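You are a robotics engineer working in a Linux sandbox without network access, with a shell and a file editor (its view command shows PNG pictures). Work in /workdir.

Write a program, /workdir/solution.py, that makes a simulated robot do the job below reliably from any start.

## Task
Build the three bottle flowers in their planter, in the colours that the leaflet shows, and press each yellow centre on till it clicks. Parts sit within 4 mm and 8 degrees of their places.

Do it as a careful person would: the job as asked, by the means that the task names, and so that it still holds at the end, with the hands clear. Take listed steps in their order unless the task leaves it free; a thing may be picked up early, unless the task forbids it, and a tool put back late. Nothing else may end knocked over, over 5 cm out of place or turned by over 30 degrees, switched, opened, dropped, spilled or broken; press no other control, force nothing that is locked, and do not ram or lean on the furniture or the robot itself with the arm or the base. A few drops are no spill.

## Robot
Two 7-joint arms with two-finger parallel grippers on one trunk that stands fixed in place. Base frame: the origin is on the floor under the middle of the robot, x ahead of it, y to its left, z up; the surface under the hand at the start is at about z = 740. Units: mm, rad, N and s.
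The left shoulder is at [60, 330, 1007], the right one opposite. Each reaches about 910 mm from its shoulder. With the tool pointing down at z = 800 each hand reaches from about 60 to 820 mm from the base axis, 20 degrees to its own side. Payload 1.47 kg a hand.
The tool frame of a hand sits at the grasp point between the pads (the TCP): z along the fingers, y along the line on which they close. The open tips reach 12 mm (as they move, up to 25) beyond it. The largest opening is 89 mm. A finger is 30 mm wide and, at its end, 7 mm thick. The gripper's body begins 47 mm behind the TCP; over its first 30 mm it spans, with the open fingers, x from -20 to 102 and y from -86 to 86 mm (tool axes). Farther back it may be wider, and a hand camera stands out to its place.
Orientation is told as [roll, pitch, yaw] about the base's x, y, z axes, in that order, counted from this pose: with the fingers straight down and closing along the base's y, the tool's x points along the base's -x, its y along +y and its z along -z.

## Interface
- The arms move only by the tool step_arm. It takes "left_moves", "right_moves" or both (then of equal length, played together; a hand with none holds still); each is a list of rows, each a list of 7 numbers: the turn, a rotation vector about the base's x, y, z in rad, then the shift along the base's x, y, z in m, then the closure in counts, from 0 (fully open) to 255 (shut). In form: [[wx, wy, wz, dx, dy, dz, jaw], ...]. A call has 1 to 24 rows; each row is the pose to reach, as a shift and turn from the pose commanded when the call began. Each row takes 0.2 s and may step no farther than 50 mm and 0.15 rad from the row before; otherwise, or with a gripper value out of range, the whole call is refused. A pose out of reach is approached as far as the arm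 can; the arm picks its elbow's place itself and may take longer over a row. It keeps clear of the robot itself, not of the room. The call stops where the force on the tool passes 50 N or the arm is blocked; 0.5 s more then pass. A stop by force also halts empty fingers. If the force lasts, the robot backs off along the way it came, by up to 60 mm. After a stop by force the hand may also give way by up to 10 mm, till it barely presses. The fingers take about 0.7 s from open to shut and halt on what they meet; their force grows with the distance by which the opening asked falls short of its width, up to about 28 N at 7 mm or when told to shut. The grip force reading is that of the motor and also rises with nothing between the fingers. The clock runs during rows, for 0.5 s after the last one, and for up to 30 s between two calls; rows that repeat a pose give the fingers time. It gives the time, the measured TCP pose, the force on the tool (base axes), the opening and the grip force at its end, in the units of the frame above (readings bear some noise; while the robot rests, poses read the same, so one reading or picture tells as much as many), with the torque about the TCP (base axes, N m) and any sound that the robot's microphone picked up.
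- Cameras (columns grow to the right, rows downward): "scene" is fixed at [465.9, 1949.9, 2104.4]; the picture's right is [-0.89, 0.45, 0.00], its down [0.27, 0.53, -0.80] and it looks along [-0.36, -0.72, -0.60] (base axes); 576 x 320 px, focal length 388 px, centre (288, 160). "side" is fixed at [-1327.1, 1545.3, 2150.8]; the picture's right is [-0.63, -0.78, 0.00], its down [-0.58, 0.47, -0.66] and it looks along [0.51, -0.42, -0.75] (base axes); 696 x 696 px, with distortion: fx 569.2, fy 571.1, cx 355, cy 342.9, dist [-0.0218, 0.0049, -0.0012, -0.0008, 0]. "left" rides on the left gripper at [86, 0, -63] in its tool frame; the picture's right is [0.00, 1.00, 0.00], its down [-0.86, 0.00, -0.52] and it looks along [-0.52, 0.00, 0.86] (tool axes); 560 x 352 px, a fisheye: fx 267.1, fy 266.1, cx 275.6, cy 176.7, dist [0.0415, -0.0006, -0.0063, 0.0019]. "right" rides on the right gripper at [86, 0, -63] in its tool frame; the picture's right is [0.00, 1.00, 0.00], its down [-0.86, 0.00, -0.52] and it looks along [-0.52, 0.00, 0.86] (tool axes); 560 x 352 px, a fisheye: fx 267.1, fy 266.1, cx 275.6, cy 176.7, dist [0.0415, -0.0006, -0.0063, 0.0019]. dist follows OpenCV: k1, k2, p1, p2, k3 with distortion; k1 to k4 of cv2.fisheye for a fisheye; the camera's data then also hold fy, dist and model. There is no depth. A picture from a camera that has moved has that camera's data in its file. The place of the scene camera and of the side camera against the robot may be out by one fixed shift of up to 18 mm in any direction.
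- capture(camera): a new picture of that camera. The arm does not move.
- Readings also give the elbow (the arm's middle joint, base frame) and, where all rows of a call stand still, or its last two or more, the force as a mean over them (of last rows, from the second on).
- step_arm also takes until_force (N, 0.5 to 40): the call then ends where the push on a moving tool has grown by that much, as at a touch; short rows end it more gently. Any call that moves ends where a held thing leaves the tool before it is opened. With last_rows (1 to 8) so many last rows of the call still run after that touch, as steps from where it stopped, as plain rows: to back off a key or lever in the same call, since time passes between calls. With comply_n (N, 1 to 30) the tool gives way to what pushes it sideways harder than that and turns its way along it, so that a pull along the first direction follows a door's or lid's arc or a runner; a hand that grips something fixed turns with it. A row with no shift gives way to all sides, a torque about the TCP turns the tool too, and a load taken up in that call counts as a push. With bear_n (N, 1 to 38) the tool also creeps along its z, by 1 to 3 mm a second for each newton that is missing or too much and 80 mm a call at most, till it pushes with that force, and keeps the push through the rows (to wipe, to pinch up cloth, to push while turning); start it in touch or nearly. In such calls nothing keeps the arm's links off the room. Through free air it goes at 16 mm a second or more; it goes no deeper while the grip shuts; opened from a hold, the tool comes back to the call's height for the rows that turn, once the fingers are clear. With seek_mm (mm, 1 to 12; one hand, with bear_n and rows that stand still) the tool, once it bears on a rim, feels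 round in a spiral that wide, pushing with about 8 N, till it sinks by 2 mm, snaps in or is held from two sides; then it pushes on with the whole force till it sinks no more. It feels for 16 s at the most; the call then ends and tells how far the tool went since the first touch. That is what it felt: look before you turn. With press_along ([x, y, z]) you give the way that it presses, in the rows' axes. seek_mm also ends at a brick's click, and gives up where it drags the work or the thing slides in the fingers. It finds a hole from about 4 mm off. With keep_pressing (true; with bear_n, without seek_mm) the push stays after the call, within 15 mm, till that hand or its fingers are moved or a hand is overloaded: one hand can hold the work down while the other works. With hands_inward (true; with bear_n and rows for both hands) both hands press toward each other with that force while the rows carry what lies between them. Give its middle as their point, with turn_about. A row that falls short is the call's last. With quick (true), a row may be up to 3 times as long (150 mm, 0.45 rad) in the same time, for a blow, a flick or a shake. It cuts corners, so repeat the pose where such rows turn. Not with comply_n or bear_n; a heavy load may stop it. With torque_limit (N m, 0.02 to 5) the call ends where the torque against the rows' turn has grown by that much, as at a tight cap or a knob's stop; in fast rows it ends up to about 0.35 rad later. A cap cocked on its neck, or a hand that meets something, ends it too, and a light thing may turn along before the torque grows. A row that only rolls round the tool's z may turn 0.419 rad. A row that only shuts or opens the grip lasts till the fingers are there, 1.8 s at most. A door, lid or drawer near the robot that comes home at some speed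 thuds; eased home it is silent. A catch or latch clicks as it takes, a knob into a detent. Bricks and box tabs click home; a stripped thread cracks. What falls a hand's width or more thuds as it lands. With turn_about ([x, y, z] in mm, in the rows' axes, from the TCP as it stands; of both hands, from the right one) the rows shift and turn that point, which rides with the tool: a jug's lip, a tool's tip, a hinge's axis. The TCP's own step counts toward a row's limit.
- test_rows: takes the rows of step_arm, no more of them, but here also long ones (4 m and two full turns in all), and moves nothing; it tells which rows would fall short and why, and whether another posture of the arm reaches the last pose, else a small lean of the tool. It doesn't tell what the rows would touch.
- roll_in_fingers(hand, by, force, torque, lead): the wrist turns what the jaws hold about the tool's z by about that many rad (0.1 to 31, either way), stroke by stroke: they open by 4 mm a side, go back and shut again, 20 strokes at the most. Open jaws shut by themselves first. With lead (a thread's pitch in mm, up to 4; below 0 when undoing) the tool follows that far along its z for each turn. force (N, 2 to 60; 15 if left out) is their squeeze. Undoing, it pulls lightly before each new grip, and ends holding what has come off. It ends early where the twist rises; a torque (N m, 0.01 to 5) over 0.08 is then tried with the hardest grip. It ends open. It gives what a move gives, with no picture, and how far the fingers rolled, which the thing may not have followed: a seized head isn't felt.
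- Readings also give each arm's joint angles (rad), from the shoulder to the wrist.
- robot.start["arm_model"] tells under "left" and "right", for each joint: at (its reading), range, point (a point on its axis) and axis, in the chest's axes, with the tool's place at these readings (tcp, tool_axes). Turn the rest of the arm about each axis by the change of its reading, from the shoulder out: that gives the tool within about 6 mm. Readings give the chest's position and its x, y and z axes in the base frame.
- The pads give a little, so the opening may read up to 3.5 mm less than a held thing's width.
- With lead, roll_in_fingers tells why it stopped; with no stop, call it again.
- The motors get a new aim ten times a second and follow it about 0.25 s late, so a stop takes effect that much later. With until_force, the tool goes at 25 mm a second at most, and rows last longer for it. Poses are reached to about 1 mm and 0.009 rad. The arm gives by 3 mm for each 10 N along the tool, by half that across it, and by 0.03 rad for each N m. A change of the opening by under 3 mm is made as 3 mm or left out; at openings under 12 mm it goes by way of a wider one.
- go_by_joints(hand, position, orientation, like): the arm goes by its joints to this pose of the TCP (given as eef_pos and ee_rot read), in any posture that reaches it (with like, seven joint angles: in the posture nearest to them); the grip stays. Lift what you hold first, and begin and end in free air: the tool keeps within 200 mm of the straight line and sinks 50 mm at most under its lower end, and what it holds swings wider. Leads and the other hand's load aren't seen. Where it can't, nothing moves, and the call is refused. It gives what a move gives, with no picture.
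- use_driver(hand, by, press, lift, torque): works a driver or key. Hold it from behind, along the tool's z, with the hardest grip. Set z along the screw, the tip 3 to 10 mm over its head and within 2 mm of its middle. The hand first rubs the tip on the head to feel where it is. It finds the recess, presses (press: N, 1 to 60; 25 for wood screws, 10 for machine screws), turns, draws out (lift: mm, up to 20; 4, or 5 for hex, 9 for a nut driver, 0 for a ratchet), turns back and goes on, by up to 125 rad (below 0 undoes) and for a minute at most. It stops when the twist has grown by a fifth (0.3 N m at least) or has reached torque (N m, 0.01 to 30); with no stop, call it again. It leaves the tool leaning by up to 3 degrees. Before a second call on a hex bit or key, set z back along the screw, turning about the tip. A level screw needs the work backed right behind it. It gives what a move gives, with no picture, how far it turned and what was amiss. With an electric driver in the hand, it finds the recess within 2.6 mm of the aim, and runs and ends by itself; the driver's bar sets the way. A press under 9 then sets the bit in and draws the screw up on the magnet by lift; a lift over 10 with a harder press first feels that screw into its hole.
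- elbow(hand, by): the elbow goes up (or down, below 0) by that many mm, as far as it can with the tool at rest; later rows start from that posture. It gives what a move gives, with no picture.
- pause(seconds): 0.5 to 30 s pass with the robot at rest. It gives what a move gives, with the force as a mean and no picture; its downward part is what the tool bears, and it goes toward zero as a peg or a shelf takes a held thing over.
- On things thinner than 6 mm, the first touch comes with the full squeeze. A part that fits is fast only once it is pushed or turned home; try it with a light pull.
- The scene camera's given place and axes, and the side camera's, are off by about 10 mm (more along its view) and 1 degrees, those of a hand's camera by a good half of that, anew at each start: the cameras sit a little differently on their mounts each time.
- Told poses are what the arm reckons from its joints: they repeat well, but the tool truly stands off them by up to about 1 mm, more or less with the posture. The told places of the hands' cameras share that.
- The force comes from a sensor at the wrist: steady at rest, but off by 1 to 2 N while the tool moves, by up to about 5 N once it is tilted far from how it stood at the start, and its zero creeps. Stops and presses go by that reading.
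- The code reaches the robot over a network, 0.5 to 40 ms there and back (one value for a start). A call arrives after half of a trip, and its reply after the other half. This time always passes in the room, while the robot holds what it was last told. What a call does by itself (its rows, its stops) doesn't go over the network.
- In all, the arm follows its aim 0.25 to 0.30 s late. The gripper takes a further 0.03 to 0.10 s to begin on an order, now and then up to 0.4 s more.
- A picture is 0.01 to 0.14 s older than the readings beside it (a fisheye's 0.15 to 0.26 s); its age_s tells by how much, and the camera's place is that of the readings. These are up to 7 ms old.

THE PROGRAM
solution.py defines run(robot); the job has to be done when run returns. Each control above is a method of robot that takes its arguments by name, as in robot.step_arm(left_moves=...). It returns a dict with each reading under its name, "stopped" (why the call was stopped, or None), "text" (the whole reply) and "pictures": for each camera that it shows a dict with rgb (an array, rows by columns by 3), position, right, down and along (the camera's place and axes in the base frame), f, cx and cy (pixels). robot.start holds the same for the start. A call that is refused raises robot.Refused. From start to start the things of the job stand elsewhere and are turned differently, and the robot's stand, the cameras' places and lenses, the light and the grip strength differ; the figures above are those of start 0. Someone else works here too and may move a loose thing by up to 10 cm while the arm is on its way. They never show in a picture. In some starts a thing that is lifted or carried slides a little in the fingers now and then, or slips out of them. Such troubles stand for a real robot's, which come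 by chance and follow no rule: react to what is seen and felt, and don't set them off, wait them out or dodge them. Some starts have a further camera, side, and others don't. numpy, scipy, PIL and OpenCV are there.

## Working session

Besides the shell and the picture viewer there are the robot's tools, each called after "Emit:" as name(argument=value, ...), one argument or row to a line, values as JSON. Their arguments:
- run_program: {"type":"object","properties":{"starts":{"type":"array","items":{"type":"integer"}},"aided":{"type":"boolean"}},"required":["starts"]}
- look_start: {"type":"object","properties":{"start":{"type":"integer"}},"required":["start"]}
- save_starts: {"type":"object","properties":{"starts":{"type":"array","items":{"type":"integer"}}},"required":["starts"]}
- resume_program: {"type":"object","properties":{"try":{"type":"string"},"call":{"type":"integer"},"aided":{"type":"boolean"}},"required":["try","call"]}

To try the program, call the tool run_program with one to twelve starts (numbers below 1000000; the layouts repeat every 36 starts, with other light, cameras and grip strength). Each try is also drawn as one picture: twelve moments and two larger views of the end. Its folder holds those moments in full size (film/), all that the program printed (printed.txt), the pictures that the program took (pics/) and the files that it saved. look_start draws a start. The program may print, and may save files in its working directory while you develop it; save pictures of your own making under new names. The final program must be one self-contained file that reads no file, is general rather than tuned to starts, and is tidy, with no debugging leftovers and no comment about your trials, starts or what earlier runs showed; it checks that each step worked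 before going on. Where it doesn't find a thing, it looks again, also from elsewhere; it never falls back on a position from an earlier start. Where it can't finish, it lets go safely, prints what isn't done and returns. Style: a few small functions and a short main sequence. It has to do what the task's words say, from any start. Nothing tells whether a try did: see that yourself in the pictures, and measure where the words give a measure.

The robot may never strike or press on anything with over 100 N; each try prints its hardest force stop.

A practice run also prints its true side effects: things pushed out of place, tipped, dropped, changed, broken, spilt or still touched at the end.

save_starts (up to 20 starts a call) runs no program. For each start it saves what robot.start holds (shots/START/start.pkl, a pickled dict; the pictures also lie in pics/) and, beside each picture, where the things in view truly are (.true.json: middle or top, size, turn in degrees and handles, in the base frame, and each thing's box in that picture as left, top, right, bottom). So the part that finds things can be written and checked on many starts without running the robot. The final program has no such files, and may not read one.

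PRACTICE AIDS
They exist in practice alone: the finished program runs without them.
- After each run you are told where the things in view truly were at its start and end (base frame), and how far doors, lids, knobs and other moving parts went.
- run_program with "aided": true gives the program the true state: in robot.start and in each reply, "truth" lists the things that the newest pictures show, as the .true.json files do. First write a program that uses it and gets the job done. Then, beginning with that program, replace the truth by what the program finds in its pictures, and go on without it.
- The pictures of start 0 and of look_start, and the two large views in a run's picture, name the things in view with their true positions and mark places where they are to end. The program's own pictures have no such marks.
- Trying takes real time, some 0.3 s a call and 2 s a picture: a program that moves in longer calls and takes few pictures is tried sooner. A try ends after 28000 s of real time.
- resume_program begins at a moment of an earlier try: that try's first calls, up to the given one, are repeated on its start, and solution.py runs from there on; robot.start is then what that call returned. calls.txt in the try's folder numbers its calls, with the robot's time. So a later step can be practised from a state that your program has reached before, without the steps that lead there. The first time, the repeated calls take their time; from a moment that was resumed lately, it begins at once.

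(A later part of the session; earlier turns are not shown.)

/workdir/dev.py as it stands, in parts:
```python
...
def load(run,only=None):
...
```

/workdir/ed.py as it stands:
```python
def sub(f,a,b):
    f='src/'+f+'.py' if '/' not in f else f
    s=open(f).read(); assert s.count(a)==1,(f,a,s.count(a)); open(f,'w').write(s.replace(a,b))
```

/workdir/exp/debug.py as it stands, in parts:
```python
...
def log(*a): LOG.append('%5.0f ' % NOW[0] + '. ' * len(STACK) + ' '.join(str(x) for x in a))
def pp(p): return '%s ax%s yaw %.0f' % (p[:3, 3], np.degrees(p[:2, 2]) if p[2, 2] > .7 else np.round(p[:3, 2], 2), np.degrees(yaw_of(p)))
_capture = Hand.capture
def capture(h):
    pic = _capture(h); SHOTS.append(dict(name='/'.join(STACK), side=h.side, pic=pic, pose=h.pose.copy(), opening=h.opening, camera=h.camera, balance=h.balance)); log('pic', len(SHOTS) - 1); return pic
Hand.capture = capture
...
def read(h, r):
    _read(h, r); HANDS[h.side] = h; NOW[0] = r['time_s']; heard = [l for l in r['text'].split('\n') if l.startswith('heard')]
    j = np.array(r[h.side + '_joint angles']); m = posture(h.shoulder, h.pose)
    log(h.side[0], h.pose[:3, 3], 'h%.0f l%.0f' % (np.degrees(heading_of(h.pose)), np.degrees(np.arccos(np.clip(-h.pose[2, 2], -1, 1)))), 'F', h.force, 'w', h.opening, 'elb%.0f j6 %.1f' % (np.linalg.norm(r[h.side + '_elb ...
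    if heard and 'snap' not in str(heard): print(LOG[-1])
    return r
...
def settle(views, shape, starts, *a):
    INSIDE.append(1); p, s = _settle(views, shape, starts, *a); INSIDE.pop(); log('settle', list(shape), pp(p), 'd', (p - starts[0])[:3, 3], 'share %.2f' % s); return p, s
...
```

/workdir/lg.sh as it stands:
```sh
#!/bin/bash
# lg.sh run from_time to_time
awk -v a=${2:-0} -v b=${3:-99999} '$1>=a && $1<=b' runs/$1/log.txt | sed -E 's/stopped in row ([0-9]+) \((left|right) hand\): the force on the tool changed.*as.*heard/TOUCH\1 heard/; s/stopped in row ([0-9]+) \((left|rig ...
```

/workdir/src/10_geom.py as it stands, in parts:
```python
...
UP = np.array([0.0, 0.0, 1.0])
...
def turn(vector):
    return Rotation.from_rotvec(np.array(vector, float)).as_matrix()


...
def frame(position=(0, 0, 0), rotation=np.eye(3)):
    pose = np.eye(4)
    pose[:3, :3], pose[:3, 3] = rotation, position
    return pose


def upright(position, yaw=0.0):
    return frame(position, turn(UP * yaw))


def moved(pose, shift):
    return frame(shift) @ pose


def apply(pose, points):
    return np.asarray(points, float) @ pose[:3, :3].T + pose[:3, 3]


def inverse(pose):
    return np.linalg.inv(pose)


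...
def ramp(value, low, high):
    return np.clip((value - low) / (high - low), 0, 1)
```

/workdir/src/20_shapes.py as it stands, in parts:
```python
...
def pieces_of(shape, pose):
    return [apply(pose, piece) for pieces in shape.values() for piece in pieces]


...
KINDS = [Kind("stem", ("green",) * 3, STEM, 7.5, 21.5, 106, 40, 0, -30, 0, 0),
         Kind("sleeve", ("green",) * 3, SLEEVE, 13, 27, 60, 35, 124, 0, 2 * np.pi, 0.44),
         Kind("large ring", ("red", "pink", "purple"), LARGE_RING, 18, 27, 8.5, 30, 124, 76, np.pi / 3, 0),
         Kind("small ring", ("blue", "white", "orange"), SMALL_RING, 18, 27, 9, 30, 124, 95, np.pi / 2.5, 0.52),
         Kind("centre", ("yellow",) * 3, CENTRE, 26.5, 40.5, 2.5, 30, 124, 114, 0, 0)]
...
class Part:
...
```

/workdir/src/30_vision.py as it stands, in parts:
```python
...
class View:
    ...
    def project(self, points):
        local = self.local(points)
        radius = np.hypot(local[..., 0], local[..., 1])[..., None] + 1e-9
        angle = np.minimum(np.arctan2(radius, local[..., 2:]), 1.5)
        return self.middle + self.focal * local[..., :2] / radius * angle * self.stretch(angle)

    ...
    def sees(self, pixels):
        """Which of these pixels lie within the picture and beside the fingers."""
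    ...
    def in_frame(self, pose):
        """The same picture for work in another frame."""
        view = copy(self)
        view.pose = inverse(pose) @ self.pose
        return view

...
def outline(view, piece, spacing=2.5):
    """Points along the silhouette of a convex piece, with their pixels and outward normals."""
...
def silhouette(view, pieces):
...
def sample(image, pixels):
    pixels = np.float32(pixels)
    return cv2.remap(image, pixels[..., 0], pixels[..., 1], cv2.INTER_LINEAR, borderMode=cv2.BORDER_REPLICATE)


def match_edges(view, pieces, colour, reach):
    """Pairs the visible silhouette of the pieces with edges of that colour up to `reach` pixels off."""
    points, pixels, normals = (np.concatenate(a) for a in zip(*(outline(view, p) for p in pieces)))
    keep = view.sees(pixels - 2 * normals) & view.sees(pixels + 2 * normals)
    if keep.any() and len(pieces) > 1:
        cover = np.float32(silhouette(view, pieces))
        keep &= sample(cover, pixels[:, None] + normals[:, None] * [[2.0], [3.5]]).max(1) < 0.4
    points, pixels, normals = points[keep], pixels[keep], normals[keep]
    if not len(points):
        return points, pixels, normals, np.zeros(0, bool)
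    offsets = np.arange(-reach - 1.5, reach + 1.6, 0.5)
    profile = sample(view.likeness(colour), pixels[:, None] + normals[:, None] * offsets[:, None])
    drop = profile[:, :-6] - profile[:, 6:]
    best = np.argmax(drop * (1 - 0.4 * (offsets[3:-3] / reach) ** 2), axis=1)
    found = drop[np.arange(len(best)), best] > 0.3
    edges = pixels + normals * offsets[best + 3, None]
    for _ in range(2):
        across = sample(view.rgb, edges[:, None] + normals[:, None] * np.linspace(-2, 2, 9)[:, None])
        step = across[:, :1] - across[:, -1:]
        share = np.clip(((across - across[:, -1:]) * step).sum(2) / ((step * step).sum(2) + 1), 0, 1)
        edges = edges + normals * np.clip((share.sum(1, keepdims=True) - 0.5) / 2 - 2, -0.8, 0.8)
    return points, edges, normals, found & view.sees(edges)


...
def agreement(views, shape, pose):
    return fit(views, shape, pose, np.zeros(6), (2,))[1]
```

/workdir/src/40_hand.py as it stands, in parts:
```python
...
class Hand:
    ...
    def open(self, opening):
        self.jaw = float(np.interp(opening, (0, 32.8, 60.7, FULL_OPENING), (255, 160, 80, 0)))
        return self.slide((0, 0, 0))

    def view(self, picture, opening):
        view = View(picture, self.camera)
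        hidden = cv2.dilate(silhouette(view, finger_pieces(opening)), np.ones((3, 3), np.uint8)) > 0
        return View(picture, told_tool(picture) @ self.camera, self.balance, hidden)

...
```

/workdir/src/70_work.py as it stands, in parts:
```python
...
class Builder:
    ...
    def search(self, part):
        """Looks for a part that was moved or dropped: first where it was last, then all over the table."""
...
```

View /workdir/v/a.png

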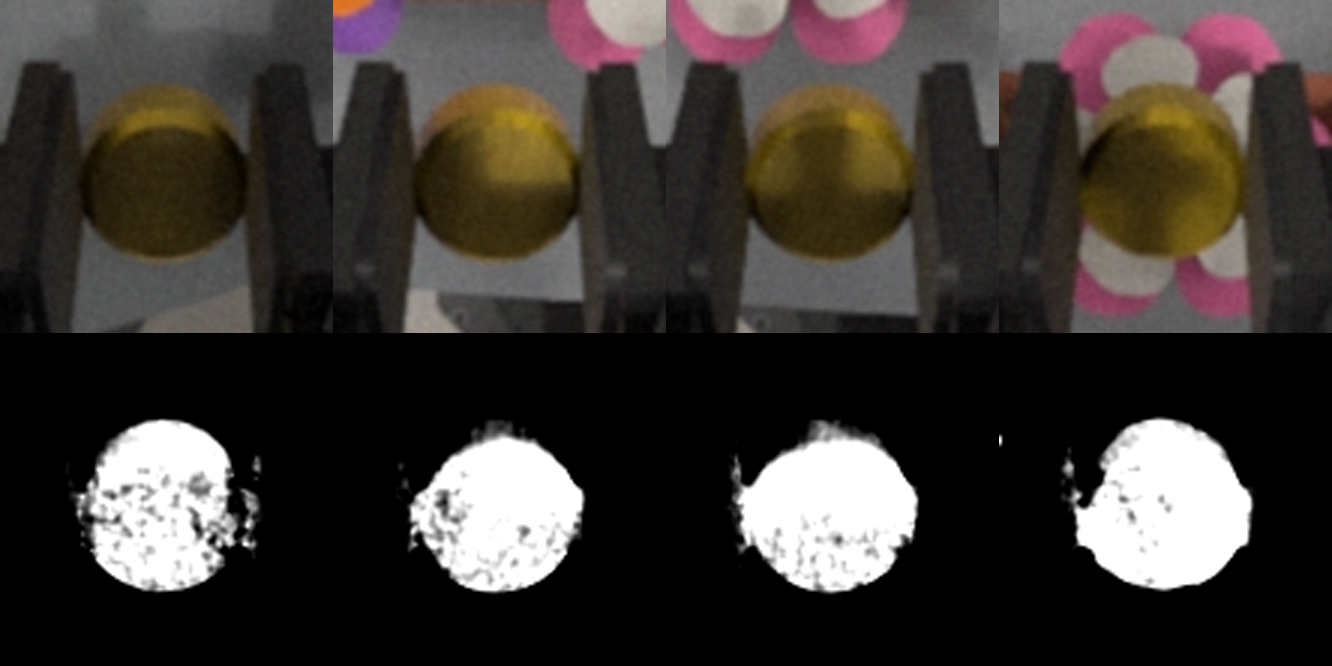

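```bash
cd /workdir; python3 - <<'P'
from ed import sub
sub('30_vision','''def match_edges(view, pieces, colour, reach):
    """Pairs the visible silhouette of the pieces with edges of that colour up to `reach` pixels off."""
    points, pixels, normals = (np.concatenate(a) for a in zip(*(outline(view, p) for p in pieces)))
    keep = view.sees(pixels - 2 * normals) & view.sees(pixels + 2 * normals)
    if keep.any() and len(pieces) > 1:
        cover = np.float32(silhouette(view, pieces))
        keep &= sample(cover, pixels[:, None] + normals[:, None] * [[2.0], [3.5]]).max(1) < 0.4
    points, pixels, normals = points[keep], pixels[keep], normals[keep]
''','''def visible_outline(view, pieces):
    points, pixels, normals = (np.concatenate(a) for a in zip(*(outline(view, p) for p in pieces)))
    keep = view.sees(pixels - 2 * normals) & view.sees(pixels + 2 * normals)
    if keep.any() and len(pieces) > 1:
        cover = np.float32(silhouette(view, pieces))
        keep &= sample(cover, pixels[:, None] + normals[:, None] * [[2.0], [3.5]]).max(1) < 0.4
    return points[keep], pixels[keep], normals[keep]


def on_edges(view, pieces):
    """The share of the pieces' silhouette that lies on an edge of any colour; glare does not mislead it."""
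    _, pixels, normals = visible_outline(view, pieces)
    if not len(pixels):
        return 0.0
    across = sample(cv2.GaussianBlur(view.rgb, (0, 0), 0.8), pixels[:, None] + normals[:, None] * np.arange(-5, 6)[:, None])
    steps = np.linalg.norm(across[:, 2:] - across[:, :-2], axis=2)
    here = steps[:, 3:6].max(1)
    return np.mean(ramp(here, 8, 20) * ramp(here / (steps.max(1) + 1e-6), 0.6, 0.95))


def match_edges(view, pieces, colour, reach):
    """Pairs the visible silhouette of the pieces with edges of that colour up to `reach` pixels off."""
    points, pixels, normals = visible_outline(view, pieces)
''')
sub('exp/debug.py','balance=h.balance)); log','balance=h.balance, held=[(b.part.kind.name, b.part.colour, b.held) for b in BUILDERS if b.part])); log')
sub('exp/debug.py','_capture = Hand.capture','''BUILDERS = []; _init = Builder.__init__
def init(b, *a): _init(b, *a); BUILDERS.append(b)
Builder.__init__ = init
_capture = Hand.capture''')
P
cat > held_eval.py <<'P'
from dev import *
import re
FREE=(2, 0.5, 2, 0.02, 0.08, 0.05); RE=(6,4,2.5,2)
def starts_of(part,held,tool):
    pads=frame(UP*18)
    st=[held]+[held@upright((0,0,0),r) for r in (-.35,.35) if part.kind.period]
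    st+=[pads@frame(rotation=turn([0,s,0]))@inverse(pads)@held for s in (-.2,.2)]
    return st+[moved(held,-tool[2,:3]*s) for s in (5,12)]
def sequences(run):
    V=load(run); L=open(f'runs/{run}/log.txt').read().split('\n'); out=[]; part=None
    for i,l in enumerate(L):
        m=re.search(r'fetch (\w+) (stem|sleeve|large ring|small ring|centre)',l)
        if m: part=Part([k for k in KINDS if k.name==m[2]][0],m[1])
        m=re.search(r'pic (\d+)',l)
        if m and part is not None:
            v=V[int(m[1])]; v.n=int(m[1])
            if v.name.endswith('fetch') and 'settle' in L[i+1]:
                g=re.findall(r'\[([-\d. ]+)\]',L[i+1]); p,a=[np.array(x.split(),float) for x in g[:2]]
                if len(a)<3: continue
                R=turn([0,np.arctan2(a[0],a[2]),0]); h=v.in_frame(v.tool); per=part.kind.period
                held,s=settle([h],part.shape,[frame(p,R@turn(UP*r)) for r in (np.arange(0,per,.2) if per else [0])],(.5,.5,.5,.02,.04,.1),1,RE)
                out.append((part,held,[v]))
            elif (v.name.endswith('bring') or v.name.endswith('thread')) and out: out[-1][2].append(v)
    return out
if __name__=='__main__':
  for run in sys.argv[1:]:
    rows=[]
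    for part,held,vs in sequences(run):
        for v in vs[1:]:
            h=v.in_frame(v.tool); new,s=settle([h],part.shape,starts_of(part,held,v.tool),FREE,.85,RE); old=agreement([h],part.shape,held)
            e0,e1=(on_edges(h,pieces_of(part.shape,x)) for x in (held,new)); d=(new-held)[:3,3]; px=abs(h.project(apply(new,part.corners))-h.project(apply(held,part.corners))).max()
            rows.append((e1-e0,e0))
            if s>max(.45,old+.08) and np.linalg.norm(d)>1.5 or e1>e0+.08: print(run,v.n,part.name,'d',d.round(1),'px %.1f share %.2f>%.2f edges %.2f>%.2f'%(px,old,s,e0,e1),flush=True)
    print(run,len(rows),'edges old pct',np.percentile(np.array(rows)[:,1],(0,10,50)))
P
(python3 held_eval.py 019_start5{6,7,8,9} 014_start4{0,2,5,9} 013_start3{7,8} > v/h1.txt 2>&1 &  python3 held_eval.py 019_start6{0,1,2} 014_start5{1,2,3,5} 013_start4{1,3,4,6} > v/h2.txt 2>&1; wait); cat v/h1.txt v/h2.txt
```

```text
019_start56 17 green stem d [-2.1 -0.1 -0.8] px 2.6 share 0.58>0.74 edges 0.85>0.86
019_start56 18 green stem d [-2.2 -0.  -0.7] px 2.7 share 0.48>0.65 edges 0.71>0.72
019_start56 19 green stem d [-1.9 -0.6 -1. ] px 2.6 share 0.59>0.78 edges 0.44>0.48
019_start56 52 green sleeve d [ 0.9  0.7 -0.2] px 1.8 share 0.65>0.79 edges 0.89>1.00
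019_start56 53 green sleeve d [1.6 0.  0.3] px 2.4 share 0.67>0.78 edges 0.77>0.84
019_start56 109 yellow centre d [-0.5 -0.2 -1.6] px 4.7 share 0.68>0.80 edges 0.83>0.89
019_start56 45 edges old pct [0.44 0.72 0.94]
019_start57 23 green stem d [-3.2 -0.   4.1] px 9.4 share 0.57>0.83 edges 0.72>0.72
019_start57 24 green stem d [-1.2 -0.3  1. ] px 9.3 share 0.56>0.80 edges 0.88>0.94
019_start57 25 green stem d [-6.4 -0.   9. ] px 10.6 share 0.51>0.77 edges 0.32>0.41
019_start57 73 red large ring d [ 0.4 -0.1 -1.4] px 5.7 share 0.35>0.89 edges 0.62>0.99
019_start57 74 red large ring d [ 0.4 -0.1 -1.5] px 5.9 share 0.34>0.85 edges 0.57>0.95
019_start57 107 yellow centre d [-5.4  0.   3.2] px 4.3 share 0.28>0.63 edges 0.84>0.63
019_start57 108 yellow centre d [-1.5  0.   0.4] px 14.1 share 0.25>0.65 edges 0.84>0.79
019_start57 122 yellow centre d [-1.1  0.1  1.8] px 1.3 share 0.63>0.83 edges 0.89>0.99
019_start57 123 yellow centre d [0.7 0.2 1.3] px 6.0 share 0.39>0.63 edges 0.72>0.95
019_start57 45 edges old pct [0.32 0.68 0.91]
019_start58 17 green stem d [-1.7 -0.3 -1.1] px 2.5 share 0.51>0.71 edges 0.69>0.76
019_start58 18 green stem d [-1.7 -0.3 -1.1] px 2.5 share 0.51>0.71 edges 0.79>0.79
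019_start58 19 green stem d [-1.4 -0.7 -1.2] px 2.2 share 0.54>0.69 edges 0.47>0.53
019_start58 26 green stem d [-0.4 -0.2 -0.8] px 2.0 share 0.66>0.78 edges 0.60>0.68
019_start58 103 blue small ring d [ 0.9 -0.2 -1.1] px 8.2 share 0.20>0.86 edges 0.34>0.93
019_start58 104 blue small ring d [ 0.2 -0.3 -0.5] px 7.9 share 0.22>0.86 edges 0.39>0.99
019_start58 105 blue small ring d [-0.6  0.1 -0.4] px 17.5 share 0.08>0.74 edges 0.27>0.96
019_start58 110 yellow centre d [-5.9  0.2  3.1] px 4.5 share 0.42>0.60 edges 0.93>0.73
019_start58 45 edges old pct [0.27 0.64 0.94]
019_start59 24 green stem d [-4.8  0.6  2.5] px 2.2 share 0.15>0.41 edges 0.73>0.83
019_start59 25 green stem d [-4.8 -0.   2.5] px 2.4 share 0.20>0.52 edges 0.69>0.90
019_start59 30 green stem d [0.8 0.7 5.4] px 4.6 share 0.65>0.85 edges 0.70>0.85
019_start59 31 green stem d [0.7 0.6 5.4] px 4.4 share 0.66>0.85 edges 0.75>0.81
019_start59 32 green stem d [ 0.8 -0.1  5.8] px 4.8 share 0.54>0.77 edges 0.74>0.78
019_start59 37 green stem d [-3.8 -0.2  4.1] px 10.8 share 0.59>0.85 edges 0.72>0.87
019_start59 38 green stem d [-3.8 -0.2  4.1] px 10.8 share 0.59>0.86 edges 0.68>0.84
019_start59 39 green stem d [-3.2 -0.5  4.6] px 10.8 share 0.52>0.81 edges 0.56>0.69
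019_start59 45 green sleeve d [ 1.5 -0.3  0.4] px 2.3 share 0.56>0.67 edges 0.76>0.80
019_start59 52 green sleeve d [ 0.5  0.6 -0.1] px 5.3 share 0.79>0.87 edges 0.81>0.97
019_start59 129 yellow centre d [-2.5 -0.   2.8] px 1.7 share 0.60>0.73 edges 0.87>0.98
019_start59 131 yellow centre d [-1.   0.1  1.6] px 1.5 share 0.33>0.60 edges 0.74>0.89
019_start59 45 edges old pct [0.56 0.72 0.89]
014_start40 17 green stem d [-3.3  0.2  2.9] px 2.0 share 0.62>0.80 edges 0.83>0.96
014_start40 24 green stem d [-0.7  0.2  0.4] px 4.4 share 0.70>0.82 edges 0.87>0.99
014_start40 25 green stem d [-0.7  0.2  0.5] px 4.4 share 0.71>0.82 edges 0.87>1.00
014_start40 26 green stem d [-0.3 -0.4  0.5] px 3.6 share 0.66>0.73 edges 0.60>0.72
014_start40 31 green stem d [-0.1  0.1  0.5] px 2.6 share 0.73>0.84 edges 0.87>0.99
014_start40 32 green stem d [-0.1  0.1  0.5] px 2.7 share 0.74>0.83 edges 0.87>1.00
014_start40 33 green stem d [-0.  -0.4  0.4] px 2.3 share 0.64>0.72 edges 0.70>0.81
014_start40 52 green sleeve d [ 0.6  0.  -1.7] px 7.2 share 0.29>0.70 edges 0.42>0.90
014_start40 53 green sleeve d [ 0.8  0.  -2. ] px 8.3 share 0.28>0.69 edges 0.42>0.92
014_start40 54 green sleeve d [ 0.5  0.  -1.6] px 7.3 share 0.28>0.71 edges 0.46>0.96
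014_start40 61 pink large ring d [-0.1  0.1 -0.7] px 3.4 share 0.37>0.88 edges 0.69>0.98
014_start40 66 red large ring d [-0.1  0.3 -1.3] px 8.9 share 0.18>0.88 edges 0.36>1.00
014_start40 67 red large ring d [-0.2  0.3 -1.2] px 8.9 share 0.18>0.89 edges 0.35>0.99
014_start40 68 red large ring d [-0.2  0.3 -1.2] px 8.9 share 0.18>0.89 edges 0.39>0.98
014_start40 80 blue small ring d [-0.3 -0.2  0.1] px 14.2 share 0.10>0.86 edges 0.26>1.00
014_start40 81 blue small ring d [-0.3 -0.2  0.2] px 14.2 share 0.11>0.87 edges 0.26>1.00
014_start40 82 blue small ring d [-0.3 -0.2  0.2] px 14.3 share 0.13>0.87 edges 0.34>1.00
014_start40 87 white small ring d [-0.9  0.1 -0.5] px 19.1 share 0.09>0.76 edges 0.29>0.88
014_start40 88 white small ring d [-0.7  0.1 -0.7] px 19.4 share 0.09>0.78 edges 0.23>0.70
014_start40 89 white small ring d [-0.8  0.1 -0.3] px 18.9 share 0.07>0.73 edges 0.26>0.81
014_start40 33 edges old pct [0.23 0.27 0.7 ]
014_start42 20 green stem d [-0.6 -0.2 -0.9] px 5.2 share 0.71>0.87 edges 0.89>0.99
014_start42 21 green stem d [-0.7 -0.2 -1. ] px 5.2 share 0.71>0.86 edges 0.89>1.00
014_start42 22 green stem d [-1.  -0.3 -0.9] px 5.2 share 0.61>0.76 edges 0.51>0.60
014_start42 6 edges old pct [0.51 0.61 0.89]
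014_start45 32 green stem d [-3.7  0.2  2.1] px 2.3 share 0.71>0.82 edges 0.92>1.00
014_start45 33 green stem d [-3.8  0.2  2.3] px 2.3 share 0.70>0.85 edges 0.93>1.00
014_start45 34 green stem d [-13.6   0.9  -6.7] px 17.2 share 0.46>0.60 edges 0.79>0.86
014_start45 35 green stem d [-4.3  0.2  2.3] px 2.8 share 0.63>0.72 edges 0.53>0.75
014_start45 36 green stem d [-4.   0.1  2.5] px 2.4 share 0.58>0.72 edges 0.66>0.87
014_start45 37 green stem d [-4.4  0.1  2.5] px 2.8 share 0.59>0.76 edges 0.60>0.78
014_start45 38 green stem d [-3.9  0.1  2.5] px 2.4 share 0.66>0.74 edges 0.54>0.72
014_start45 14 edges old pct [0.53 0.55 0.8 ]
014_start49 17 green stem d [-1.   0.1 -1.1] px 4.7 share 0.62>0.79 edges 0.87>0.92
014_start49 18 green stem d [-1.1  0.2 -1. ] px 3.7 share 0.63>0.79 edges 0.88>0.99
014_start49 19 green stem d [-1.  -0.3 -1.1] px 3.9 share 0.46>0.68 edges 0.41>0.41
014_start49 31 green stem d [-1.7  0.2 -0.7] px 2.1 share 0.68>0.79 edges 0.85>0.89
014_start49 32 green stem d [-1.8  0.1 -0.6] px 2.1 share 0.66>0.78 edges 0.96>1.00
014_start49 33 green stem d [-1.8 -0.1 -0.8] px 2.3 share 0.47>0.60 edges 0.64>0.59
014_start49 45 green sleeve d [ 1.2  0.7 -1.1] px 8.7 share 0.26>0.78 edges 0.48>0.96
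014_start49 46 green sleeve d [ 1.9  0.3 -1. ] px 8.8 share 0.38>0.77 edges 0.49>0.72
014_start49 47 green sleeve d [ 1.2  0.6 -1. ] px 8.8 share 0.26>0.75 edges 0.52>0.94
014_start49 45 edges old pct [0.41 0.65 0.95]
Traceback (most recent call last):
  File "/workdir/held_eval.py", line 34, in <module>
    print(run,len(rows),'edges old pct',np.percentile(np.array(rows)[:,1],(0,10,50)))
                                                      ~~~~~~~~~~~~~~^^^^^
IndexError: too many indices for array: array is 1-dimensional, but 2 were indexed
019_start60 17 green stem d [-1.7  0.  -0.8] px 2.1 share 0.65>0.81 edges 0.94>1.00
019_start60 18 green stem d [-1.6  0.  -0.8] px 2.1 share 0.65>0.81 edges 0.95>1.00
019_start60 19 green stem d [-3.9 -0.2 -1.9] px 4.9 share 0.41>0.58 edges 0.72>0.72
019_start60 31 green stem d [-3.8  0.3  1.8] px 2.6 share 0.53>0.71 edges 0.89>1.00
019_start60 32 green stem d [-2.3 -0.  -0.9] px 2.8 share 0.62>0.76 edges 0.89>0.99
019_start60 33 green stem d [-2.2 -0.7 -1.1] px 2.8 share 0.55>0.76 edges 0.57>0.51
019_start60 45 edges old pct [0.57 0.83 0.97]
019_start61 17 green stem d [ 0.5  0.1 -0.9] px 5.4 share 0.73>0.82 edges 0.89>0.99
019_start61 18 green stem d [ 0.3  0.1 -0.9] px 5.5 share 0.72>0.82 edges 0.85>0.95
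019_start61 19 green stem d [ 0.7 -0.3 -0.8] px 5.6 share 0.64>0.74 edges 0.69>0.78
019_start61 24 green stem d [-1.8  0.2 -1.4] px 2.6 share 0.64>0.82 edges 0.91>1.00
019_start61 25 green stem d [-1.9  0.1 -1.4] px 2.7 share 0.65>0.82 edges 0.92>1.00
019_start61 26 green stem d [-1.5 -0.3 -1.3] px 2.3 share 0.61>0.78 edges 0.73>0.71
019_start61 45 green sleeve d [ 0.5 -0.6 -2.2] px 8.3 share 0.40>0.67 edges 0.66>0.91
019_start61 46 green sleeve d [ 0.4 -0.6 -2.2] px 8.2 share 0.38>0.68 edges 0.64>0.91
019_start61 47 green sleeve d [ 0.5 -0.4 -2.4] px 8.2 share 0.36>0.59 edges 0.65>0.89
019_start61 116 yellow centre d [0.3 0.1 1.4] px 6.2 share 0.39>0.71 edges 0.85>0.99
019_start61 117 yellow centre d [1.  0.2 0.6] px 5.5 share 0.20>0.41 edges 0.84>0.97
019_start61 45 edges old pct [0.64 0.76 0.97]
019_start62 31 green stem d [-0.9  0.1  0.7] px 3.4 share 0.76>0.80 edges 0.87>0.98
019_start62 32 green stem d [-0.9 -0.   0.7] px 3.4 share 0.81>0.83 edges 0.89>1.00
019_start62 33 green stem d [-0.5  0.3  0.7] px 3.1 share 0.69>0.73 edges 0.73>0.83
019_start62 45 edges old pct [0.69 0.89 0.98]
014_start51 18 green stem d [-1.3  0.  -0.8] px 1.8 share 0.73>0.85 edges 0.96>0.98
014_start51 24 green stem d [-0.  -0.  -1.1] px 6.5 share 0.75>0.83 edges 0.88>0.96
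014_start51 25 green stem d [-0.1 -0.1 -1.2] px 5.1 share 0.74>0.85 edges 0.89>0.98
014_start51 26 green stem d [ 0.2 -0.1 -1.2] px 4.9 share 0.69>0.77 edges 0.64>0.75
014_start51 15 edges old pct [0.64 0.73 0.89]
014_start52 46 green sleeve d [ 0.4  0.8 -0.6] px 1.9 share 0.56>0.66 edges 0.64>0.72
014_start52 47 green sleeve d [ 0.4  1.1 -0.4] px 2.3 share 0.60>0.74 edges 0.84>0.93
014_start52 45 edges old pct [0.59 0.84 0.97]
014_start53 24 green stem d [-0.5 -0.  -0.4] px 3.6 share 0.71>0.84 edges 0.87>0.98
014_start53 25 green stem d [-0.5 -0.1 -0.4] px 3.6 share 0.74>0.85 edges 0.87>0.96
014_start53 26 green stem d [-0.1 -0.6 -0.4] px 3.3 share 0.62>0.73 edges 0.55>0.68
014_start53 31 green stem d [-0.3 -0.1 -0.9] px 5.6 share 0.71>0.84 edges 0.88>0.98
014_start53 32 green stem d [-0.3 -0.2 -0.9] px 5.6 share 0.72>0.85 edges 0.88>0.98
014_start53 33 green stem d [ 0.1 -0.7 -0.7] px 5.5 share 0.58>0.72 edges 0.59>0.69
014_start53 54 green sleeve d [ 1.4 -0.9 -0.5] px 1.5 share 0.42>0.63 edges 0.67>0.79
014_start53 45 edges old pct [0.55 0.7  0.96]
014_start55 31 green stem d [-0.2  0.3 -1.1] px 5.6 share 0.68>0.84 edges 0.89>1.00
014_start55 32 green stem d [-0.3  0.3 -1.1] px 5.7 share 0.67>0.84 edges 0.90>1.00
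014_start55 33 green stem d [-0.   0.1 -1.2] px 5.8 share 0.69>0.82 edges 0.40>0.52
014_start55 38 green sleeve d [ 0.2 -0.1 -0.1] px 2.7 share 0.65>0.74 edges 0.80>0.97
014_start55 39 green sleeve d [ 0.3 -0.1 -0.2] px 2.8 share 0.62>0.72 edges 0.80>0.97
014_start55 40 green sleeve d [ 0.2 -0.3 -0.3] px 3.5 share 0.61>0.74 edges 0.75>0.90
014_start55 115 yellow centre d [-1.2 -0.   1.6] px 1.2 share 0.50>0.73 edges 0.97>1.00
014_start55 117 yellow centre d [-1.1  0.2  1.6] px 1.3 share 0.59>0.83 edges 0.93>0.97
014_start55 45 edges old pct [0.4  0.75 0.95]
Traceback (most recent call last):
  File "/workdir/held_eval.py", line 34, in <module>
    print(run,len(rows),'edges old pct',np.percentile(np.array(rows)[:,1],(0,10,50)))
                                                      ~~~~~~~~~~~~~~^^^^^
IndexError: too many indices for array: array is 1-dimensional, but 2 were indexed
```

```bash
cd /workdir; grep -n "fetch\|sits\|put_on\|SETBACK\|snap" runs/019_start57/log.txt | sed -E 's/(\. )+//; s/ +/ /g' | cut -c1-110 | sed -n 18,60p; grep -A2 "sits" runs/019_start57/log.txt | grep settle | sed -E 's/(\. )+//; s/ +/ /g'
```

```text
382: 403 fetch green sleeve 1
400: 420 put_on 1
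428: 451 sits green sleeve
435: 460 fetch purple large ring 2
455: 483 put_on 2
482: 510 sits purple large ring
486: 510 fetch red large ring 0
505: 530 put_on 0
532: 557 sits red large ring
536: 557 fetch pink large ring 1
555: 576 put_on 1
580: 600 sits pink large ring
587: 609 fetch white small ring 1
607: 629 put_on 1
634: 657 sits white small ring
638: 657 fetch orange small ring 2
656: 674 put_on 2
682: 699 sits orange small ring
691: 710 fetch blue small ring 0
710: 728 put_on 0
738: 755 sits blue small ring
746: 769 fetch yellow centre 1
765: 788 put_on 1
788: 813 r [637.1 4.4 958.7] h11 l29 F [-2. 1.5 2.7] w 26.4 elb19 j6 0.6 TOUCH heard: snap
792: 816 sits yellow centre
799: 824 fetch yellow centre 2
821: 848 put_on 2
841: 866 l [648.1 98.6 931.1] h29 l5 F [-0.3 0.9 18.9] w 26.8 elb22 j6 1.1 heard: snap
847: 872 sits yellow centre
854: 880 fetch yellow centre 0
873: 901 put_on 0
893: 918 r [644.4 -92.2 925.8] h-38 l6 F [-1.8 0.2 2.4] w 26.4 elb18 j6 1.1 TOUCH heard: snap
897: 921 sits yellow centre
 211 settle ['green', 'yellow'] [638.2 97.8 768.9] ax[0.1 0.1] yaw 39 d [-0.8 -0.1 -2.3] share 0.71
 258 settle ['green', 'yellow'] [637.3 -89.6 755.5] ax[ 0.3 -0.3] yaw 6 d [ 1.3 0.4 -1.6] share 0.63
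 302 settle ['green', 'yellow'] [637. 4.6 790.5] ax[ 0.1 -0.2] yaw -1 d [-0.5 0.8 -0.2] share 0.68
 354 settle ['green'] [639.9 98.1 801.2] ax[ 0. -0.1] yaw -66 d [0.6 0.1 0.2] share 0.75
 403 settle ['green'] [636.3 -89.8 788.2] ax[-0.2 -0.1] yaw -66 d [0.2 0.3 1.5] share 0.82
 451 settle ['green'] [637.6 4.8 822.4] ax[-0.2 -0. ] yaw -66 d [-0.1 0.6 1.3] share 0.81
 510 settle ['purple'] [639.3 97.7 875.6] ax[0. 0.] yaw -91 d [-0.1 -0.2 -1.4] share 0.94
 557 settle ['red'] [636.5 -91.3 861.8] ax[0. 0.2] yaw -31 d [ 0.2 -0.5 -2.1] share 0.91
 600 settle ['pink'] [636.9 3.1 895.5] ax[0. 0.] yaw 29 d [-0.1 -0.6 -1.9] share 0.92
 657 settle ['white'] [636.4 3.8 915.5] ax[-0. -0.] yaw 83 d [-0.2 -0. -0.6] share 0.97
 699 settle ['orange'] [638.7 97.8 894.5] ax[-0.1 -0. ] yaw -61 d [ 0.1 -0.3 -1.4] share 0.88
 755 settle ['blue'] [636.7 -91.5 881.3] ax[-0. -0.] yaw 11 d [ 0.1 -0.2 -0.3] share 0.91
 816 settle ['yellow'] [637.4 4.3 936.4] ax[-0. 0.1] yaw 89 d [0.7 0.3 1.3] share 0.86
 872 settle ['yellow'] [640.5 97.4 915.3] ax[ 0. -0.] yaw -2 d [ 1.1 -0. 0.9] share 0.77
 921 settle ['yellow'] [637.3 -91.1 901.6] ax[-0. 0.] yaw 30 d [ 1. -0.2 0.8] share 0.95
```

```bash
cd /workdir; ./lg.sh 019_start57 848 873; for s in 56 58 59 60 61 62; do grep -A3 "press 22" runs/019_start$s/log.txt | grep -v "press\|--" | sed -E 's/(\. )+//; s/ +/ /g; s/ elb.* j6 [0-9.]+//' | grep -v let_go | cut -c1-90; done
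```

```text
 848 l [474.8 -105.9 800.8] h34 l10 F [0. -0.5 -0.2] w 27.6 
 848 pic 113
 848 settle ['yellow'] [-8. -0.5 31.] ax[0.1 0. -1.] yaw 156 d [1.6 -0.6 2.6] share 0.81
 848 fit ['yellow'] [-9.6 0. 28.4] ax[0.3 -0. -0.9] yaw 149 d [0. 0. 0.] share 0.08
 848 put_on 2
 848 bring 2
 850 l [482.6 -89.9 985.4] h34 l10 F [0.4 -0.6 -0.2] w 27.6 
 853 l [589.8 116.3 985.4] h29 l5 F [-0.1 -0.8 0.] w 27.6 
 853 pic 114
 853 settle ['yellow'] [-8.2 -0.7 31.2] ax[0.1 0. -1.] yaw 164 d [-0.2 -0.2 0.2] share 0.79
 853 fit ['yellow'] [-8. -0.5 31.] ax[0.1 0. -1.] yaw 156 d [0. 0. 0.] share 0.75
 855 l [609.4 69.8 971.3] h29 l5 F [-0.1 -0.4 -0.4] w 27.6 
 855 pic 115
 855 settle ['yellow'] [-8.4 -0.6 31.3] ax[0.1 0. -1.] yaw 164 d [-0.3 -0.1 0.3] share 0.78
 855 fit ['yellow'] [-8. -0.5 31.] ax[0.1 0. -1.] yaw 156 d [0. 0. 0.] share 0.75
 855 fit ['yellow'] [639.4 97.4 770.5] ax[0. 0.] yaw -91 d [0.3 -0.8 -0.7] share 0.52
 855 thread 27
 857 l [644.5 100.3 967.6] h28 l5 F [0.1 -0.4 -0.5] w 27.6 
 857 pic 116
 857 settle ['yellow'] [-8.4 -0.6 31.4] ax[0.1 0. -1.] yaw 162 d [-0.4 -0.1 0.4] share 0.84
 857 fit ['yellow'] [-8. -0.5 31.] ax[0.1 0. -1.] yaw 156 d [0. 0. 0.] share 0.83
 858 l [644.5 99.4 960.7] h29 l5 F [0.1 -0.6 -0.6] w 27.6 
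 862 l [644.4 100.1 950.5] h29 l5 F [0. -0.6 -0.2] w 27.6 
 862 press 22
 866 l [648.1 98.6 931.1] h29 l5 F [-0.3 0.9 18.9] w 26.8 heard: snap
 868 l [646.4 98.9 931.2] h29 l5 F [0.9 -0.3 7.] w 26.8 
 869 l [645.2 99.5 931.5] h29 l5 F [1.4 -0.8 2.4] w 26.8 
 869 let_go
 870 l [644.9 99.4 931.8] h29 l5 F [0.5 0. 2.8] w 40.4 
 872 l [644. 99.8 982.8] h29 l4 F [0. -0.5 -0.6] w 40.8 
 872 sits yellow centre
 872 pic 117
 872 settle ['yellow'] [640.5 97.4 915.3] ax[0. -0.] yaw -2 d [1.1 -0. 0.9] share 0.77
 872 add centre
 788 r [443.6 45.8 950.4] h2 l47 F [-3.5 -2. 3.6] w 26.4 TOUCH heard: snap
 789 r [443.8 45.8 951.4] h3 l46 F [-3.3 -2.2 0.6] w 26.4 
 837 r [446.8 136.3 938.2] h88 l34 F [-2.2 -1. 0.9] w 26.7 TOUCH heard: snap
 839 r [447.3 137. 938. ] h88 l34 F [-0.9 -0.6 0.2] w 40.3 
 890 l [462.3 -53. 926.9] h-20 l19 F [-0.9 1.2 1.3] w 26.7 TOUCH heard: snap
 891 l [462.3 -53. 926.9] h-20 l19 F [-0.4 0.2 0.3] w 40.3 
 822 l [474.7 125.8 953.6] h4 l44 F [ 4. -0.8 15.5] w 26.9 
 823 l [472.2 126.8 955.2] h4 l44 F [ 2.6 -1.8 4.6] w 26.9 
 824 l [471.7 126.8 955.7] h4 l44 F [ 2.1 -1.8 2.5] w 26.9 
 959 r [489.3 34.8 918.8] h53 l19 F [-1.2 -0.5 1.5] w 26.5 TOUCH heard: snap
 961 r [489.7 35.3 919.6] h53 l19 F [-0.6 -0.3 2.4] w 40.6 
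 998 r [482.7 128.3 960.9] h106 l17 F [-0.9 -0.7 -0.1] w 26.9 TOUCH heard: snap
 1000 r [483.6 128.4 961. ] h106 l17 F [-0.6 -0.2 -0.6] w 40.6 
 904 r [640. 98.2 954.8] h67 l35 F [-1. 1.7 20.8] w 26.9 heard: snap
 906 r [638.1 96.7 955.2] h67 l35 F [0.2 2.1 8.8] w 26.9 
 907 r [638.2 96.4 955.4] h67 l34 F [0.5 2. 4.2] w 26.9 
 959 l [646.2 193.9 934.6] h12 l16 F [-0.7 -1.3 -0.3] w 26.5 TOUCH heard: snap
 961 l [647.2 194.1 935.4] h12 l16 F [ 0.4 -1.6 0.4] w 40.6 
 1014 r [645.8 5.9 917.4] h-19 l7 F [ 0.9 -0.5 1.2] w 26.5 TOUCH heard: snap
 1016 r [645.4 6.4 918.3] h-19 l7 F [ 0.5 -0.2 3.1] w 41.3 
 800 r [525. 112.6 931.5] h88 l28 F [-0.1 0.1 1.4] w 26.7 TOUCH heard: snap
 801 r [525.9 112.5 932.3] h88 l28 F [0. 0.1 2.3] w 40.5 
 842 r [541.8 -75.1 927.8] h83 l17 F [-1.4 -0.9 1.1] w 26.7 TOUCH heard: snap
 843 r [542.7 -75.1 927.8] h83 l17 F [ 0. -0.1 -0.5] w 40.5 
 882 r [533.2 22.6 961.7] h47 l19 F [-0.6 -0.2 0.7] w 26.5 TOUCH heard: snap
 883 r [534.1 22.3 961.8] h47 l19 F [ 0. -0.2 -0.3] w 40.5 
 821 r [ 555.2 -162. 923.4] h-28 l13 F [-0.1 0.2 1.6] w 26.3 TOUCH heard: snap
 822 r [ 555.3 -162. 922.4] h-28 l13 F [ 0.6 0.7 -0.6] w 40.3 
 868 r [546.6 28.3 937. ] h-22 l18 F [-0.5 -0.9 -0.3] w 26.3 TOUCH heard: snap
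 869 r [547.4 28.6 937.9] h-22 l18 F [ 0.1 -0.2 0.2] w 40.3 
 911 r [550.1 -64.6 957.4] h87 l19 F [-1.5 0. 1.4] w 26.3 TOUCH heard: snap
 913 r [551. -64.9 956.8] h87 l19 F [-0.2 0.7 -0.2] w 40.3 
 820 r [ 600.4 -128.7 922.2] h-46 l7 F [-1.7 -1.2 1.1] w 26.5 TOUCH heard: snap
 822 r [ 601.5 -128.5 922.3] h-46 l7 F [-1.1 -0.3 0. ] w 40.6 
 870 r [589.5 59.2 933.9] h81 l25 F [-2.5 -1.2 1.4] w 26.5 TOUCH heard: snap
 871 r [590.4 59.1 934.1] h81 l25 F [-1. -0.8 -0.4] w 41.3 
 910 r [594.9 -30.4 956.2] h44 l9 F [-1.8 -0.7 -0.7] w 26.9 TOUCH heard: snap
 912 r [594.6 -30.3 957.3] h44 l9 F [-1.2 -0.4 0. ] w 40.6 
```

```bash
cd /workdir; for s in 58 59 60 61 62; do echo "== $s"; n=$(grep -n "SETBACK the fingers" runs/019_start$s/log.txt | head -1 | cut -d: -f1); sed -n "$((n-11)),$((n+45))p" runs/019_start$s/log.txt | sed -E 's/(\. )+//; s/ +/ /g; s/ elb.* j6 [0-9.]+//' | awk 'NR<=12 || /settle/' | grep -v "pic\| fit " | cut -c1-100; done
```

```text
== 58
 504 l [604.5 622. 839.7] h-24 l17 F [ 0.2 -0.5 0.1] w 26.9 
 506 l [604.6 621.6 819.1] h-25 l16 F [ 0.4 -0.6 0.4] w 26.9 
 506 settle ['purple'] [605.9 620.7 740.4] ax[-1.2 0.5] yaw 17 d [ 2. -1.2 2.4] share 0.89
 506 grip purple large ring
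 508 l [605.4 621.7 801.9] h-25 l19 F [ 0.1 -0.7 0.1] w 26.9 
 510 l [605.5 620.9 776.2] h-25 l19 F [ 0.4 -0.7 0.4] w 26.9 
 512 l [605.5 620.9 776.3] h-25 l19 F [ 0.4 -0.8 0.5] w 0.0 
 513 l [605.5 620.9 776.3] h-25 l19 F [ 0.3 -0.7 0.5] w 26.9 
 515 l [605.4 620.7 816.2] h-25 l19 F [ 0.2 -0.7 0.3] w 26.9 
 515 SETBACK the fingers missed the purple large ring
 529 settle ['purple'] [656.1 706.9 741.3] ax[0. 0.4] yaw 17 d [ 5.6 2. -3.9] share 0.90
 561 settle ['purple'] [655.8 706.9 741.1] ax[-0.5 0.7] yaw 17 d [ 2.4 0.5 -4.1] share 0.69
== 59
 563 l [520.2 229.9 823.2] h-80 l17 F [-0.7 -0.3 0.6] w 27.7 
 563 settle ['pink'] [519.5 229.7 741.1] ax[-0.2 0.4] yaw -2 d [-1.1 -0.7 -0.1] share 0.91
 563 grip pink large ring
 566 l [519. 229.8 800.8] h-80 l18 F [-1.1 -0.4 0.8] w 27.7 
 568 l [519.4 229.6 777.4] h-80 l18 F [-1. -0.3 0.6] w 27.7 
 570 l [520.1 229.9 777.4] h-80 l18 F [-1. -0.3 0.7] w 0.0 
 571 l [520.1 229.9 777.4] h-80 l18 F [-1.1 -0.5 0.7] w 26.9 
 573 l [519.4 230.3 818.2] h-80 l18 F [-0.8 -0.4 0.5] w 26.9 
 573 SETBACK the fingers missed the pink large ring
 587 settle ['pink'] [549.2 150.8 741.1] ax[ 0.2 -0. ] yaw -2 d [ 0.8 -3.1 -4.1] share 0.95
 605 settle ['pink'] [549.3 150.1 741.4] ax[-0.2 -0.4] yaw -2 d [ 1.3 0.4 -3.8] share 0.88
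 634 settle ['pink'] [549.2 149.7 740.3] ax[0. 0.3] yaw -2 d [-0.1 -0.4 -1.1] share 0.90
== 60
 406 l [435.7 484.4 882.4] h-51 l18 F [0.3 0.4 0.4] w 27.5 
 406 settle ['pink'] [435.3 483.9 741.9] ax[-0.8 0.3] yaw -21 d [-0.2 -0.4 1.1] share 0.91
 406 grip pink large ring
 408 l [434.9 484. 802.4] h-51 l18 F [0.1 0.2 0.5] w 27.5 
 411 l [435.1 483.5 777.7] h-51 l18 F [0.4 0.4 0.4] w 27.5 
 413 l [435.1 483.5 777.7] h-51 l18 F [0.3 0.1 0.6] w 0.0 
 414 l [435.1 483.5 777.7] h-51 l18 F [0.3 0.1 0.6] w 26.7 
 417 l [434.7 483.5 818.2] h-51 l18 F [0.1 0.3 0.5] w 26.7 
 417 SETBACK the fingers missed the pink large ring
 430 settle ['pink'] [449.4 564.8 741.2] ax[0.3 0.1] yaw -21 d [-0. 3. -3.9] share 0.93
 454 settle ['pink'] [449.9 564.7 742.2] ax[0.2 0.2] yaw -21 d [ 0.8 0.7 -2.9] share 0.85
 471 settle ['red'] [408.3 123.3 741.2] ax[-0.2 -0.5] yaw 29 d [ 2.6 -0.5 4.3] share 0.94
== 61
 712 settle ['yellow'] [655. 24.9 743.1] ax[-6.5 5.7] yaw 9 d [-0.2 2.7 -0.7] share 0.95
 712 grip yellow centre
 715 l [650.2 34.4 820.1] h-114 l38 F [-0.8 -2. 0.4] w 40.9 
 716 l [649.6 34. 801.7] h-114 l38 F [-1.3 -1.9 -0.4] w 40.9 
 719 l [654.2 32.8 773.4] h-114 l38 F [-0.7 -1.8 0.1] w 40.9 TOUCH
 720 l [654.1 32.9 774.5] h-114 l38 F [-1.3 -1.7 -0.5] w 40.9 
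 722 l [654.1 32.9 774.4] h-114 l38 F [-1.2 -1.7 -0.6] w 0.0 
 723 l [654.1 32.9 774.4] h-114 l38 F [-1.3 -1.7 -0.6] w 40.9 
 726 l [647.8 35. 819.6] h-114 l38 F [-1.4 -1.9 -0.6] w 40.9 
 726 SETBACK the fingers missed the yellow centre
 741 settle ['yellow'] [633.5 -33.9 741.5] ax[1.2 2.2] yaw -4 d [ 0.3 -1.2 -3.5] share 0.87
 762 settle ['yellow'] [633.6 -32.3 741.7] ax[ 1.9 -2.8] yaw 5 d [-0.2 0.4 -3.3] share 0.77
 792 settle ['yellow'] [633.4 -31.3 740.9] ax[1.8 0.2] yaw 5 d [-0.2 1.1 -0.9] share 0.94
== 62
 714 r [ 427.5 -349.2 877.5] h59 l25 F [-0.8 -0.8 0.1] w 40.6 
 714 settle ['yellow'] [ 427. -347.5 740.8] ax[7.6 2. ] yaw 0 d [-0.8 -0.7 -0.7] share 0.97
 714 grip yellow centre
 717 r [ 430.2 -350. 798.8] h47 l20 F [-1. -0.8 -0.5] w 40.6 
 720 r [ 429.6 -348. 771.1] h47 l20 F [-0.7 -0.5 -0.1] w 40.6 
 722 r [ 429.5 -348. 771.1] h47 l20 F [-0.8 -0.6 -0.1] w 0.0 
 723 r [ 429.5 -348.1 771.1] h47 l20 F [-0.9 -0.5 -0.2] w 41.3 
 726 r [ 432.3 -350.3 814.6] h47 l20 F [-1.2 -0.9 -0.3] w 41.3 
 726 SETBACK the fingers missed the yellow centre
 750 settle ['yellow'] [ 431.9 -419.7 740.1] ax[0.8 1. ] yaw 5 d [ 0.2 -0.8 -4.9] share 0.93
 778 settle ['yellow'] [ 432.1 -418.9 740.3] ax[1.9 0.2] yaw -1 d [ 0.1 0. -4.7] share 0.87
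```

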